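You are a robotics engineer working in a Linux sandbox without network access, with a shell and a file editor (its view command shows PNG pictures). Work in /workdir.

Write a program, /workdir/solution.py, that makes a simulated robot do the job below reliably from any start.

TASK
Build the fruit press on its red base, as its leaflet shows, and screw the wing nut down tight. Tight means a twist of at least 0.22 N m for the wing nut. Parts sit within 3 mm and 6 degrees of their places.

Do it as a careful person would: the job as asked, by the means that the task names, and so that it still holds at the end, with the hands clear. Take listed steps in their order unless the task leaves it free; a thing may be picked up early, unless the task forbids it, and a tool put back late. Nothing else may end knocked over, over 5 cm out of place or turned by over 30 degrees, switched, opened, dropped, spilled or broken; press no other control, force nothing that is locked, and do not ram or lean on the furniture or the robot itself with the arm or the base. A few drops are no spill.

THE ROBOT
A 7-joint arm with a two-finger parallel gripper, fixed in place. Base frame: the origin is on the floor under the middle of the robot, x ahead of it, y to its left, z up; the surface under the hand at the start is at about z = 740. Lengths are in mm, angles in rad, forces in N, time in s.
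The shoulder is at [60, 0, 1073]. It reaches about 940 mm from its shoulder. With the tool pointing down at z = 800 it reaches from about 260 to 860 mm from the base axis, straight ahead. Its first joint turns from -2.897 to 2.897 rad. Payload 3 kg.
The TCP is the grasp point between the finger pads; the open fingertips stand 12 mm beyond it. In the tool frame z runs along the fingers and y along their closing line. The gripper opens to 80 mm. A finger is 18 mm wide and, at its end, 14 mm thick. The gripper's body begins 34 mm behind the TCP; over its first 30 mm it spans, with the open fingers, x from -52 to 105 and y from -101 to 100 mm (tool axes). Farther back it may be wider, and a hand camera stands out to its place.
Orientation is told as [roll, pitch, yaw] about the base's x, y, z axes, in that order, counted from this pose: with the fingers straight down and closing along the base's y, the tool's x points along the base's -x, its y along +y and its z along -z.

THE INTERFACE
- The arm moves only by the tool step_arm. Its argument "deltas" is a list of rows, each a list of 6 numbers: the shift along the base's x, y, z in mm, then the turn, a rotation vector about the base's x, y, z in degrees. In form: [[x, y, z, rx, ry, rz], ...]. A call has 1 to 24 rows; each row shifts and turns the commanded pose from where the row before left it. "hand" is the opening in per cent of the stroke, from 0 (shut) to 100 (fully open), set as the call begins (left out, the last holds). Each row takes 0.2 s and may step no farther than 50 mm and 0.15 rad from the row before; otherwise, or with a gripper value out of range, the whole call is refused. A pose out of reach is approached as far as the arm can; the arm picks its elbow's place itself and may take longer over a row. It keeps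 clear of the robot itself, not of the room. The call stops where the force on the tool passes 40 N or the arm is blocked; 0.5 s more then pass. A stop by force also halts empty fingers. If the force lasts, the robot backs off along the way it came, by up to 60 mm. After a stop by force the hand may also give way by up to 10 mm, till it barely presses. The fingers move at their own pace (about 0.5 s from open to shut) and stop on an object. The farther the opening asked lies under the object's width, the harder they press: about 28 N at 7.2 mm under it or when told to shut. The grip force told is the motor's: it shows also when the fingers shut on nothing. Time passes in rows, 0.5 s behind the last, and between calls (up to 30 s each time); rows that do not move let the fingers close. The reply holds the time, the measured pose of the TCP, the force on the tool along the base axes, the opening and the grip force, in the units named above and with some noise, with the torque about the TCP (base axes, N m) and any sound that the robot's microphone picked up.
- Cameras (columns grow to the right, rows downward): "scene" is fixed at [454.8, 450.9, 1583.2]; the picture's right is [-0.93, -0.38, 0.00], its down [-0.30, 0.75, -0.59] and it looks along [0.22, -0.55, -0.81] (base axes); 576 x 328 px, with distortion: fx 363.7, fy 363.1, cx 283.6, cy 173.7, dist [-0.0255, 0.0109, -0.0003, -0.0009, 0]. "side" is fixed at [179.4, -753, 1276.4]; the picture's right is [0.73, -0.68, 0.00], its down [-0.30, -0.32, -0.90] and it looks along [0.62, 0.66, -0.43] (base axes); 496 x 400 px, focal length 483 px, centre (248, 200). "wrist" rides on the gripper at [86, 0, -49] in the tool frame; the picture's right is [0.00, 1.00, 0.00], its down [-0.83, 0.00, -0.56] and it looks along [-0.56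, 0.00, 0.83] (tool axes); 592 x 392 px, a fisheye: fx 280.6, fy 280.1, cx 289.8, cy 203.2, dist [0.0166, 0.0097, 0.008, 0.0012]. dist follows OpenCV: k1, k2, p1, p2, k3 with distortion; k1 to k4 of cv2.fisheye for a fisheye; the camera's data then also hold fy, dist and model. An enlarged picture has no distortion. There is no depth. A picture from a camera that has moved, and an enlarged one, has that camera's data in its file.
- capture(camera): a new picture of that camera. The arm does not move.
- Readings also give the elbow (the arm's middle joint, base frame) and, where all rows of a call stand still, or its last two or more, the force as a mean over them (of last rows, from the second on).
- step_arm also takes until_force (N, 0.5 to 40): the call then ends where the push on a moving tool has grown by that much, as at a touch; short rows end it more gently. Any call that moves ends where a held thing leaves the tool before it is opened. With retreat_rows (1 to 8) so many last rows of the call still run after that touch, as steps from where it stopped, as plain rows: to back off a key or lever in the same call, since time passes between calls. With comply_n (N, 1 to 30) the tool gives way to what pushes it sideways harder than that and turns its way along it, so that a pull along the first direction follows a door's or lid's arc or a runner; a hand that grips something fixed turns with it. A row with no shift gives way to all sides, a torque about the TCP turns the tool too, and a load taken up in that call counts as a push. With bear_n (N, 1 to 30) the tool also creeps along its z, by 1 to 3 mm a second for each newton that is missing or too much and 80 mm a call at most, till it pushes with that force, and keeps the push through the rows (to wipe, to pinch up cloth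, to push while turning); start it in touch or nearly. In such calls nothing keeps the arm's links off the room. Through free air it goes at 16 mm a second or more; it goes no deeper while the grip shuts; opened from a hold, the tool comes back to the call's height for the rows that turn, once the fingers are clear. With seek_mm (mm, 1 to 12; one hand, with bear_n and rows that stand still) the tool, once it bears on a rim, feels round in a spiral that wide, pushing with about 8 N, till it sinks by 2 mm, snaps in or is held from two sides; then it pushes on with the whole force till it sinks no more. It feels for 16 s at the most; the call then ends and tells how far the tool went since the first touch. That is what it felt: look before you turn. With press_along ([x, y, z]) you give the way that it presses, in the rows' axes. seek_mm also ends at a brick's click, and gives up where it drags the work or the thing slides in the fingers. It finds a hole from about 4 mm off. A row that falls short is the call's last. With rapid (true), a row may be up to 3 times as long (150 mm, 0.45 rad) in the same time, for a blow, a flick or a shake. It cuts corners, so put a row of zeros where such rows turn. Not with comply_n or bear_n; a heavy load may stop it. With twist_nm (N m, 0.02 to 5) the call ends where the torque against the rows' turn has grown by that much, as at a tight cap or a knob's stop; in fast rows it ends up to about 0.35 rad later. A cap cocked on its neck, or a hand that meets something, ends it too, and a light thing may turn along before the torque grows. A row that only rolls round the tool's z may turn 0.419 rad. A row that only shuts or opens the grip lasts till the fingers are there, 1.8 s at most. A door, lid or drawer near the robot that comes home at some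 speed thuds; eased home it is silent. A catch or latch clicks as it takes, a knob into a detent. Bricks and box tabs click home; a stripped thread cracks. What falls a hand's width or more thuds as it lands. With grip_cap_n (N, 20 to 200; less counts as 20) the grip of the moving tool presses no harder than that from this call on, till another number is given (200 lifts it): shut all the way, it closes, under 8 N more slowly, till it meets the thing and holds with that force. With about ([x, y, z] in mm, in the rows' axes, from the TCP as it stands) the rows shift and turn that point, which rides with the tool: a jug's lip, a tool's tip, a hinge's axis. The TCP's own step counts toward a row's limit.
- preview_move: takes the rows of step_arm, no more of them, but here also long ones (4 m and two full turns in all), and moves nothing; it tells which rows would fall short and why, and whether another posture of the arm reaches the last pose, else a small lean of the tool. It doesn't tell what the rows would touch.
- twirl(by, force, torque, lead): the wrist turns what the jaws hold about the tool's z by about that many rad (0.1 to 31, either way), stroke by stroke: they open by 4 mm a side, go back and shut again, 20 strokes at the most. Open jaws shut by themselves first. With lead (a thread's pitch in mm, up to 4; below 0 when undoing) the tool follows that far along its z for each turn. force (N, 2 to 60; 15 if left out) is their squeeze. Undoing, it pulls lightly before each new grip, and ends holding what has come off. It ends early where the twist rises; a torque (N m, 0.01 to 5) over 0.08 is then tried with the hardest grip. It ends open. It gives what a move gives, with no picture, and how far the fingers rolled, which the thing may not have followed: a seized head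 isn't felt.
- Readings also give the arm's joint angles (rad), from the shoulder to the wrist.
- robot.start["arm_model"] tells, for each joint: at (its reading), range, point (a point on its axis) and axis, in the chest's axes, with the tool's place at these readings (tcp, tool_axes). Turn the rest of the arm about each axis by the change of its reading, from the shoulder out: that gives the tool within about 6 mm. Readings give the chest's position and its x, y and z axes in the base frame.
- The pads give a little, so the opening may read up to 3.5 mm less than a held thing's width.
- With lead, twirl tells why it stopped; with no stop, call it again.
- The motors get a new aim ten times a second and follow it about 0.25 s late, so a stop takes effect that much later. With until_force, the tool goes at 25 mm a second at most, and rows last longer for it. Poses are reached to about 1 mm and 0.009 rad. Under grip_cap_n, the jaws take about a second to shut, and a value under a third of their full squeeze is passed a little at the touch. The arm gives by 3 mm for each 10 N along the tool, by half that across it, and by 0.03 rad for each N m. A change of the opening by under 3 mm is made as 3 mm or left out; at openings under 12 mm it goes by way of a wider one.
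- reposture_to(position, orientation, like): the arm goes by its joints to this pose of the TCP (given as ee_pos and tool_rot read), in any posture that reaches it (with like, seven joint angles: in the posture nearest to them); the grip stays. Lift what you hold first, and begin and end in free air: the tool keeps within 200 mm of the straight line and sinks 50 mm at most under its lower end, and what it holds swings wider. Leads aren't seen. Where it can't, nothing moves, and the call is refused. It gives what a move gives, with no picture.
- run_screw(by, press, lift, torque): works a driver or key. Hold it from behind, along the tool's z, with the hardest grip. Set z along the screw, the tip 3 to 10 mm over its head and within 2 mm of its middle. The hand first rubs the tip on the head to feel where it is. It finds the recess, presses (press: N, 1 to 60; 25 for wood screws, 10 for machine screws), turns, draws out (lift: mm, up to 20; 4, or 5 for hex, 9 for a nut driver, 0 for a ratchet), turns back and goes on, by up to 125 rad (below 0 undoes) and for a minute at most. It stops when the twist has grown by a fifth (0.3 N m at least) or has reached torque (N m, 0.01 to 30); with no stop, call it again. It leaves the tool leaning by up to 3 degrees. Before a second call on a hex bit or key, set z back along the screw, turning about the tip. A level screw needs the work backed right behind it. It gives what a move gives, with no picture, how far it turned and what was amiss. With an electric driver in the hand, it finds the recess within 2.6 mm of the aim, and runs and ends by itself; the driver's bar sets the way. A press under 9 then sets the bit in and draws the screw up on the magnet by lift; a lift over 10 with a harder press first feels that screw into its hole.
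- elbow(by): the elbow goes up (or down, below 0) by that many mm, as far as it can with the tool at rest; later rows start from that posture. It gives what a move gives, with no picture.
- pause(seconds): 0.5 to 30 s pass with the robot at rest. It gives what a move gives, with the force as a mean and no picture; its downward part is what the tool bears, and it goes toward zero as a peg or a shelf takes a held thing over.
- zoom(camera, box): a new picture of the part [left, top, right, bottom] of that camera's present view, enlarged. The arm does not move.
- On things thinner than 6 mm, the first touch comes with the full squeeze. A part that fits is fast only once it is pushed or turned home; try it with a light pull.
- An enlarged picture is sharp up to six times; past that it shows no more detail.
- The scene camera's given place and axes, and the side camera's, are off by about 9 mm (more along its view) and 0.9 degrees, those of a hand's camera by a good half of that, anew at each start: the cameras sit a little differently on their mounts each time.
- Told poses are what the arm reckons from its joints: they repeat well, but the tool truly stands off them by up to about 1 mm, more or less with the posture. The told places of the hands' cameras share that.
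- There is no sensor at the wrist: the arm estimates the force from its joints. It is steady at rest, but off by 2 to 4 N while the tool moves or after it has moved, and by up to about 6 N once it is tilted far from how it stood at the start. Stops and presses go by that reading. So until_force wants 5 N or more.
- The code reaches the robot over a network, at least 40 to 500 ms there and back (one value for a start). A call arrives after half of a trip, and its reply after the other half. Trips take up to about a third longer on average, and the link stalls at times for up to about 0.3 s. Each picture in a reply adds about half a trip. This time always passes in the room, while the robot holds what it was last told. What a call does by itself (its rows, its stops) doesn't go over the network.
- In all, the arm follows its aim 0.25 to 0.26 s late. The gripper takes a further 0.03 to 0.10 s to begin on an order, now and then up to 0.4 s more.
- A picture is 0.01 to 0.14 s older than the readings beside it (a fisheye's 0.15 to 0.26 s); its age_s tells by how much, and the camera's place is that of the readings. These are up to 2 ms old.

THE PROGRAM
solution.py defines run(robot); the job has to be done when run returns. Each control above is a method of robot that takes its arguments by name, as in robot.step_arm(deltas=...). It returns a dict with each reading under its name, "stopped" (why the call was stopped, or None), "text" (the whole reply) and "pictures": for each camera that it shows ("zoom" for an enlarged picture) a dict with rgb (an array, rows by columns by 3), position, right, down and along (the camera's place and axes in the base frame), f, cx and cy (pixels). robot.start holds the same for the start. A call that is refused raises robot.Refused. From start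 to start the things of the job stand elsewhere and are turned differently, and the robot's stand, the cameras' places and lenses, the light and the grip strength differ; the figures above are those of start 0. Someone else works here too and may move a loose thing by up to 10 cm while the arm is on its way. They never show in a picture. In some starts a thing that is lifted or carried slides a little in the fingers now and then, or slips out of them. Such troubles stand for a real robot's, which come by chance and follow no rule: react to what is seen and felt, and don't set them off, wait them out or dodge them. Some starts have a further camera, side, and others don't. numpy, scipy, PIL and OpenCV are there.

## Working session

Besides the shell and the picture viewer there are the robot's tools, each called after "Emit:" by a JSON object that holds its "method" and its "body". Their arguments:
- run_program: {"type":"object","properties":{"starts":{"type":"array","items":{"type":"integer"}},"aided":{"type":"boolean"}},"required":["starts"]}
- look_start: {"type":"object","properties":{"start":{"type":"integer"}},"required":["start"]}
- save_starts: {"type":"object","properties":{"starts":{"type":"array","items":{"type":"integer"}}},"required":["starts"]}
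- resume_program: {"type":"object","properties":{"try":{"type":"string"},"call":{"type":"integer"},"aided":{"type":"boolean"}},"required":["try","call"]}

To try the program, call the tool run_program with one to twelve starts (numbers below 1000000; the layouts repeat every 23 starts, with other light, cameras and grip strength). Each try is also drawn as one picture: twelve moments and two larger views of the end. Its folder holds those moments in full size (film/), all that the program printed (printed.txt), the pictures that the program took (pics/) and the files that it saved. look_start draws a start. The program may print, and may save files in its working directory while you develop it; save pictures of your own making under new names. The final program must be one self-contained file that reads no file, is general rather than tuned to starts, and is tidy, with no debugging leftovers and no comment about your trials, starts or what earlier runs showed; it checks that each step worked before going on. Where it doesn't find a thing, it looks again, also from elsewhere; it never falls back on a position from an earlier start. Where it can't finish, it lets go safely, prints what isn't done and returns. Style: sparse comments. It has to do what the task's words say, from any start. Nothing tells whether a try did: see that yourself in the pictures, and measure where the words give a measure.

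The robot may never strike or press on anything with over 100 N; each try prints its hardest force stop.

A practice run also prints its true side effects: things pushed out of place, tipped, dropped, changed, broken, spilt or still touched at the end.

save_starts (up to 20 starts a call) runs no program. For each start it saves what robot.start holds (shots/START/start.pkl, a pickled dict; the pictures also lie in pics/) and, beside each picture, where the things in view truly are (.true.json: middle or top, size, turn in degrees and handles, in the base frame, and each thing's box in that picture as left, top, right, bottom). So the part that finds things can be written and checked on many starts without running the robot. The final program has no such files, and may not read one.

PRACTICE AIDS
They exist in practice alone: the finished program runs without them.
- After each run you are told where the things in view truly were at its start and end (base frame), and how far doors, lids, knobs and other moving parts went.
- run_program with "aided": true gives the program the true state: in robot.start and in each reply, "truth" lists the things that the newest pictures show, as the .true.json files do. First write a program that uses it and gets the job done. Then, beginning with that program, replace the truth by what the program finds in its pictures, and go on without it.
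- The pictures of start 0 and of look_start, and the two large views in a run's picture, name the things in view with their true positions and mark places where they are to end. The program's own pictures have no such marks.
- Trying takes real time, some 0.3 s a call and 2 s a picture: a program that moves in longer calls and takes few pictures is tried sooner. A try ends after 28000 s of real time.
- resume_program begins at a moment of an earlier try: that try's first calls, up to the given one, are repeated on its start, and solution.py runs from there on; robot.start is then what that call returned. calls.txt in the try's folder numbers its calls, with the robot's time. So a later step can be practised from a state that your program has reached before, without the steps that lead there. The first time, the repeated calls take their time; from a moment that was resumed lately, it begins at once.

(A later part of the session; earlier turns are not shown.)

```bash
cd /workdir; ls; ls dev runs shots; cat dev/exp_head.py; cat dev/v0.py
```

```text
dev
mont.py
pics
runs
shots
solution.py
start0
dev:
exp_head.py
lib0.py
m1.py
m2.py
m3.py
m4.py
m5.py
m6.py
v0.py
x1.npy
x2.npy
x3.npy

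runs:
002_start0
003_start1
004_start1
005_start1
006_start1
007_start1
008_start1

shots:
0
1
10
11
2
3
4
5
6
7
8
9
import numpy as np, pickle, cv2
from scipy.spatial.transform import Rotation as Rot
np.set_printoptions(precision=2, suppress=True, linewidth=200)
R0 = np.diag([-1., 1., -1.])
CAM = np.array([86., 0, -49]); ALONG = np.array([-.5626, 0, .8267])
def down(yaw, pitch=0., roll=0.):
    return Rot.from_euler('xyz', [roll, pitch, yaw]).as_matrix() @ R0
def project(pic, P):
    R = np.array([pic['right'], pic['down'], pic['along']])
    q = (np.asarray(P, float) - pic['position']) @ R.T
    if pic.get('model') == 'fisheye':
        r = np.hypot(q[..., 0], q[..., 1]) + 1e-9; t = np.arctan2(r, q[..., 2]); k = pic['dist']
        s = t * (1 + k[0]*t**2 + k[1]*t**4 + k[2]*t**6 + k[3]*t**8) / r
    else: s = 1 / q[..., 2]
    return np.stack([pic['f']*s*q[..., 0] + pic['cx'], pic.get('fy', pic['f'])*s*q[..., 1] + pic['cy']], -1)
KNOWN=('clock','ee_pos','tool_rot','contact_force','wrist_torque','opening','finger_force','joint angles','elbow','chest position','chest axes',"joints allow a turn about the tool's z of",'mean force')
class Arm:
    def __init__(s, robot):
        s.r = robot; s.take(robot.start); s.log = []; s.sync()
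        s.lens = dict(f=280.6, fy=280.1, cx=289.8, cy=203.2, dist=[0.0166, 0.0097, 0.008, 0.0012], model='fisheye')
    def take(s, r):
        s.last = r
        if 'ee_pos' in r:
            s.p = np.array(r['ee_pos']); s.R = down(*r['tool_rot'][::-1]); s.state = r
            extra = [l for l in r['text'].split('\n') if l.split(':')[0] not in KNOWN]
            if extra: print('   NOTE', extra)
        return r
    def sync(s):
        q = s.state['joint angles']; e = s.state['tool_rot']; az = np.arctan2(s.p[1], s.p[0]-60) - q[6]
        s.cp = s.p.copy(); s.ca = np.array([az + (e[2] - az + np.pi) % (2*np.pi) - np.pi, e[1], e[0]])
    def go(s, p=None, ang=None, step=45., turn=.13, wait=0, **kw):
        p = s.cp if p is None else np.array(p, float)
        ang = s.ca if ang is None else np.array((list(np.atleast_1d(ang)) + [0, 0])[:3], float)
        n = int(max(1, np.ceil(np.linalg.norm(p - s.cp) / step), np.ceil(np.linalg.norm(ang - s.ca) / turn)))
        Rs = [down(*(s.ca + (ang - s.ca) * i / n)) for i in range(n + 1)]
        rows = [list((p - s.cp) / n) + list(np.degrees(Rot.from_matrix(b @ a.T).as_rotvec())) for a, b in zip(Rs, Rs[1:])] + [[0.]*6]*wait
        p0 = s.cp; s.cp, s.ca = p, ang
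        while rows:
            r = s.take(s.r.step_arm(deltas=rows[:24], **kw)); rows = rows[24:]
            if r['stopped'] and "row's line" in r['text'] and np.linalg.norm(p-p0)>.5 and n and np.allclose(Rs[0],Rs[-1]):
                d=(p-p0)/np.linalg.norm(p-p0); s.cp=p0+d*((s.p-p0)@d); break
            if r['stopped'] or 'short by' in r['text']:
                s.sync(); break
        print('go', np.round(p, 1), np.round(ang,2), 'err', np.round(s.p - p, 2), np.round(Rot.from_matrix(s.R @ down(*ang).T).as_rotvec()*1000, 0), 'F', r['contact_force'], r['wrist_torque'], 'op', r['opening'], r['finger_force'], 't', r['clock'])
        return r
    def z(s, z, **kw): return s.go([s.cp[0], s.cp[1], z], **kw)
    def over(s, p, ang, z=970, **kw):
        if s.cp[2]<z: s.z(z)
        s.go([p[0],p[1],z], ang, **kw)
    def hand(s, mm, wait=2, **kw): return s.go(hand=mm/.8, wait=wait, **kw)
    def cap(s, cam='wrist', tag=''):
        r = dict(s.take(s.r.capture(camera=cam))); r.update(p=s.p, R=s.R, tag=tag, opening=s.state['opening']); s.log.append(r); return r['pictures'][cam]
    def zoom(s, box, cam='wrist', tag=''):
        r = dict(s.take(s.r.zoom(camera=cam, box=[float(b) for b in box]))); r.update(box=box, p=s.p, R=s.R, tag=tag, opening=s.state['opening']); s.log.append(r); return r['pictures']['zoom']
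    def cam(s):
        c = dict(s.lens); c.update(position=s.p + s.R @ CAM, right=s.R[:, 1], along=s.R @ ALONG); c['down'] = np.cross(c['along'], c['right']); return c
    def zoom_at(s, P, rad, tag='', cam='wrist'):
        if cam=='wrist': c=s.cam(); W,H=592,392
        else:
            if not hasattr(s,cam): setattr(s,cam,s.r.start['pictures'].get(cam) or s.cap(cam))
            c=getattr(s,cam); H,W=c['rgb'].shape[:2]
        u = project(c, P); h = c['f'] * np.arctan(rad / np.linalg.norm(np.array(P) - c['position'])) * .9
        return s.zoom([max(0, u[0]-h), max(0, u[1]-h), min(W, u[0]+h), min(H, u[1]+h)], cam, tag=tag)
    def look(s, P, dist, ang, off=0.):
        R = down(*ang); a = R @ Rot.from_euler('y', off).apply(ALONG)
        return s.go(np.array(P) - a * dist - R @ CAM, ang, wait=1)
    def save(s, name): pickle.dump(s.log, open(name, 'wb'))
def run(robot):
    a = Arm(robot)
    try: main(a)
    finally: a.save('log.pkl')
def U(t): return np.array([np.cos(t),np.sin(t),0])
import numpy as np, cv2, json, pickle, glob
from scipy.spatial.transform import Rotation as Rot
from scipy.optimize import least_squares
def load(png):
    d=json.load(open(png[:-4]+'.json')); d['rgb']=cv2.imread(png)[...,::-1].copy(); return d
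class View:
    def __init__(s, pic, mount=np.zeros(6)):
        s.pic=pic; s.rgb=pic['rgb']; s.img=cv2.GaussianBlur(np.sqrt(s.rgb.astype(np.float32)*255),(0,0),.8)
        s.R0=Rot.from_matrix(np.array([pic['right'],pic['down'],pic['along']]).T).as_matrix(); s.p0=np.array(pic['position'],float)
        s.set(mount)
    def set(s,m):
        s.R=s.R0@Rot.from_rotvec(np.asarray(m[3:])*.01).as_matrix(); s.p=s.p0+s.R0@m[:3]
    def px(s,P):
        q=(np.asarray(P,float)-s.p)@s.R; c=s.pic
        if c.get('model')=='fisheye':
            r=np.hypot(q[...,0],q[...,1])+1e-9; t=np.arctan2(r,q[...,2]); k=c['dist']
            g=t*(1+k[0]*t**2+k[1]*t**4+k[2]*t**6+k[3]*t**8)/r
        else: g=1/np.maximum(q[...,2],1e-3)
        return np.stack([c['f']*g*q[...,0]+c['cx']-.5,c.get('fy',c['f'])*g*q[...,1]+c['cy']-.5],-1)
    def ray(s,u):
        c=s.pic; d=s.R@[(u[0]+.5-c['cx'])/c['f'],(u[1]+.5-c['cy'])/c['f'],1]; return d/np.linalg.norm(d)
    def onz(s,u,z):
        d=s.ray(u); return s.p+d*(z-s.p[2])/d[2]
    def at(s,u,img=None):
        return cv2.remap(s.img if img is None else img,u[...,0].astype(np.float32),u[...,1].astype(np.float32),cv2.INTER_LINEAR,borderMode=cv2.BORDER_REPLICATE)
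    def flat(s,c,half,res,yaw=0):
        g=np.arange(-half,half+res/2,res); X,Y=np.meshgrid(g,g); cs,sn=np.cos(yaw),np.sin(yaw)
        P=np.stack([c[0]+cs*X-sn*Y,c[1]+sn*X+cs*Y,0*X+c[2]],-1); return s.at(s.px(P),s.rgb)
    def find(s,P,T,reach):
        u=s.px(P); t=s.px(P+T*.05)-u; t/=np.linalg.norm(t,axis=1,keepdims=True)+1e-9; n=t[:,::-1]*[1,-1]
        o=np.arange(-reach-2,reach+2.01,.5)
        pr=sum(s.at(u[:,None]+n[:,None]*o[None,:,None]+t[:,None]*k) for k in(-1.5,0,1.5))/3
        g=np.linalg.norm(pr[:,2:]-pr[:,:-2],axis=2); o=o[1:-1]
        pk=(g[:,1:-1]>=g[:,2:])&(g[:,1:-1]>g[:,:-2])
        sc=pk*np.sqrt(g[:,1:-1])*np.exp(-.5*(o[1:-1]/reach*1.5)**2); i=sc.argmax(1)+1; r=np.arange(len(u))
        a,b,c=g[r,i-1],g[r,i],g[r,i+1]; d=o[i]+.25*(a-c)/np.minimum(a-2*b+c,-1e-6)
        h,w=s.rgb.shape[:2]
        ok=pk[r,i-1]&(b>2.)&(u[:,0]>3)&(u[:,1]>3)&(u[:,0]<w-4)&(u[:,1]<h-4)
        return u+n*d[:,None],n,ok,b
def circle(r,z,n=60,a0=0,a1=2*np.pi):
    a=a0+(np.arange(n)+.5)*(a1-a0)/n; return np.c_[r*np.cos(a),r*np.sin(a),0*a+z],np.c_[-np.sin(a),np.cos(a),0*a]
def line(a,b,n=5):
    a,b=np.array(a,float),np.array(b,float); k=(np.arange(n)[:,None]+1)/(n+1); return a+(b-a)*k,np.tile((b-a)/np.linalg.norm(b-a),(n,1))
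def join(L): return np.vstack([l[0] for l in L]),np.vstack([l[1] for l in L])
def rect(cx,cy,a,b,z,n=(3,6)):
    c=[[cx-a/2,cy-b/2,z],[cx+a/2,cy-b/2,z],[cx+a/2,cy+b/2,z],[cx-a/2,cy+b/2,z]]
    return join([line(c[i],c[(i+1)%4],n[i%2]) for i in range(4)])
def place(m,p,yaw=0):
    R=Rot.from_euler('z',yaw).as_matrix(); return m[0]@R.T+p,m[1]@R.T
def fit(views,model,x,sched,mount=None,verbose=True):
    x=np.array(x,float)
    for reach in sched:
        if mount is not None:
            for v in views: v.set(x[mount])
        obs=[v.find(*model(x,v),reach) for v in views]
        def res(x):
            out=[]
            for v,(u,n,ok,b) in zip(views,obs):
                if mount is not None: v.set(x[mount])
                out.append((((v.px(model(x,v)[0])-u)*n).sum(1))[ok])
            return np.concatenate(out)
        r=least_squares(res,x,loss='cauchy',f_scale=max(.4,reach/5),max_nfev=8); x=r.x
        e=res(x)
    if verbose: print('n',len(e),'med',np.median(abs(e)).round(3),'inl',(abs(e)<1).mean().round(2))
    return x
def draw(v,P,scale=1,col=(0,255,0),im=None):
    if im is None: im=cv2.resize(v.rgb[...,::-1],None,fx=scale,fy=scale,interpolation=cv2.INTER_CUBIC).copy()
    for u in (v.px(P)+.5)*scale-.5:
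        if np.all(abs(u)<5000): cv2.circle(im,tuple(np.round(u*16).astype(int)),14,col,-1,cv2.LINE_AA,4)
    return im
```

```bash
cd /workdir; sed -n '/^def main/,$p' solution.py; ls runs/008; cat runs/008/calls.txt | head -30; nproc; free -g; python3 -c "import cv2, scipy, numpy; print(cv2.__version__, scipy.__version__, numpy.__version__)"
```

```text
def main(a):
    B = np.array([611.06,-150.34,784.2])
    def ring(P,zg,op,name,yaw=0):
        a.over(P,yaw,hand=op/.8); a.z(zg+25); a.z(zg,step=8,until_force=8); a.hand(0); a.z(800,step=10)
        a.over(B,0,z=960); a.z(930); a.zoom_at(a.p+[0,0,-10],45,name)
        a.z(873,step=3,until_force=8); a.hand(a.state['opening']+5); a.z(960); a.zoom_at(B+[0,0,50],70,name)
    ring([380.2,-284.1],756,40,'strainer')
    K=np.array([663.9,111.1,0]); t=U(2.531); w=U(2.531+np.pi/2); yaw=2.531-np.pi
    for n,pk in enumerate([5,7,9,1,3,4,6,8,0,2]):
        g=14 if n<5 else 9; j=n%5
        P=K+(23 if n<5 else -23)*t+w*38*(2-j)
        a.over(P+w*1,yaw,hand=26/.8); a.z(850)
        a.z(831+12-g,step=3,until_force=8); a.hand(0); a.z(860,step=6); a.z(1010)
        th=pk*np.pi/5; Q=B+46*U(th); y=(th-np.pi+2.1)%(2*np.pi)-2.1
        if y>3.2: y-=np.pi
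        a.over(Q,y,z=1010); a.z(784+85+12-g+5); a.zoom_at(a.p+[0,0,-35],62,'stave')
        a.z(857 if g>10 else 867.5,step=2,until_force=8); a.hand(26); a.z(900,step=10)
    ring([558.7,-309.5],765,50,'plate')
    H=np.array([408.1,-99.4,0])
    a.over(H+[0,46.5,0],0,hand=50)
    a.z(775); a.z(757,step=8,until_force=8); a.hand(0); a.z(800,step=10)
    a.over(B+[0,46.5,0],0,z=960); a.z(930); a.zoom_at(a.p+[0,-46,0],80,'hoop'); a.z(870,step=3,until_force=8); a.zoom_at(a.p+[0,-46,0],80,'hoop'); a.hand(24); a.z(960); a.over(B,0,hand=100); a.zoom_at(B+[0,0,70],70,'hoop')
    a.z(890); a.z(869,step=2,until_force=8)
    ring([655.9,-457.5],758,70,'block')
    a.over([717.8,-210.5],0,hand=100); a.cap(tag='b2')
    a.over([717.8,-210.5],(-.5,.0),hand=70/.8); a.go(None,(-.5,-.0))
2
               total        used        free      shared  buff/cache   available
Mem:               3           0           3           0           0           3
Swap:              0           0           0
4.12.0 1.16.1 2.3.5ls: cannot access 'runs/008': No such file or directory
cat: runs/008/calls.txt: No such file or directory
```

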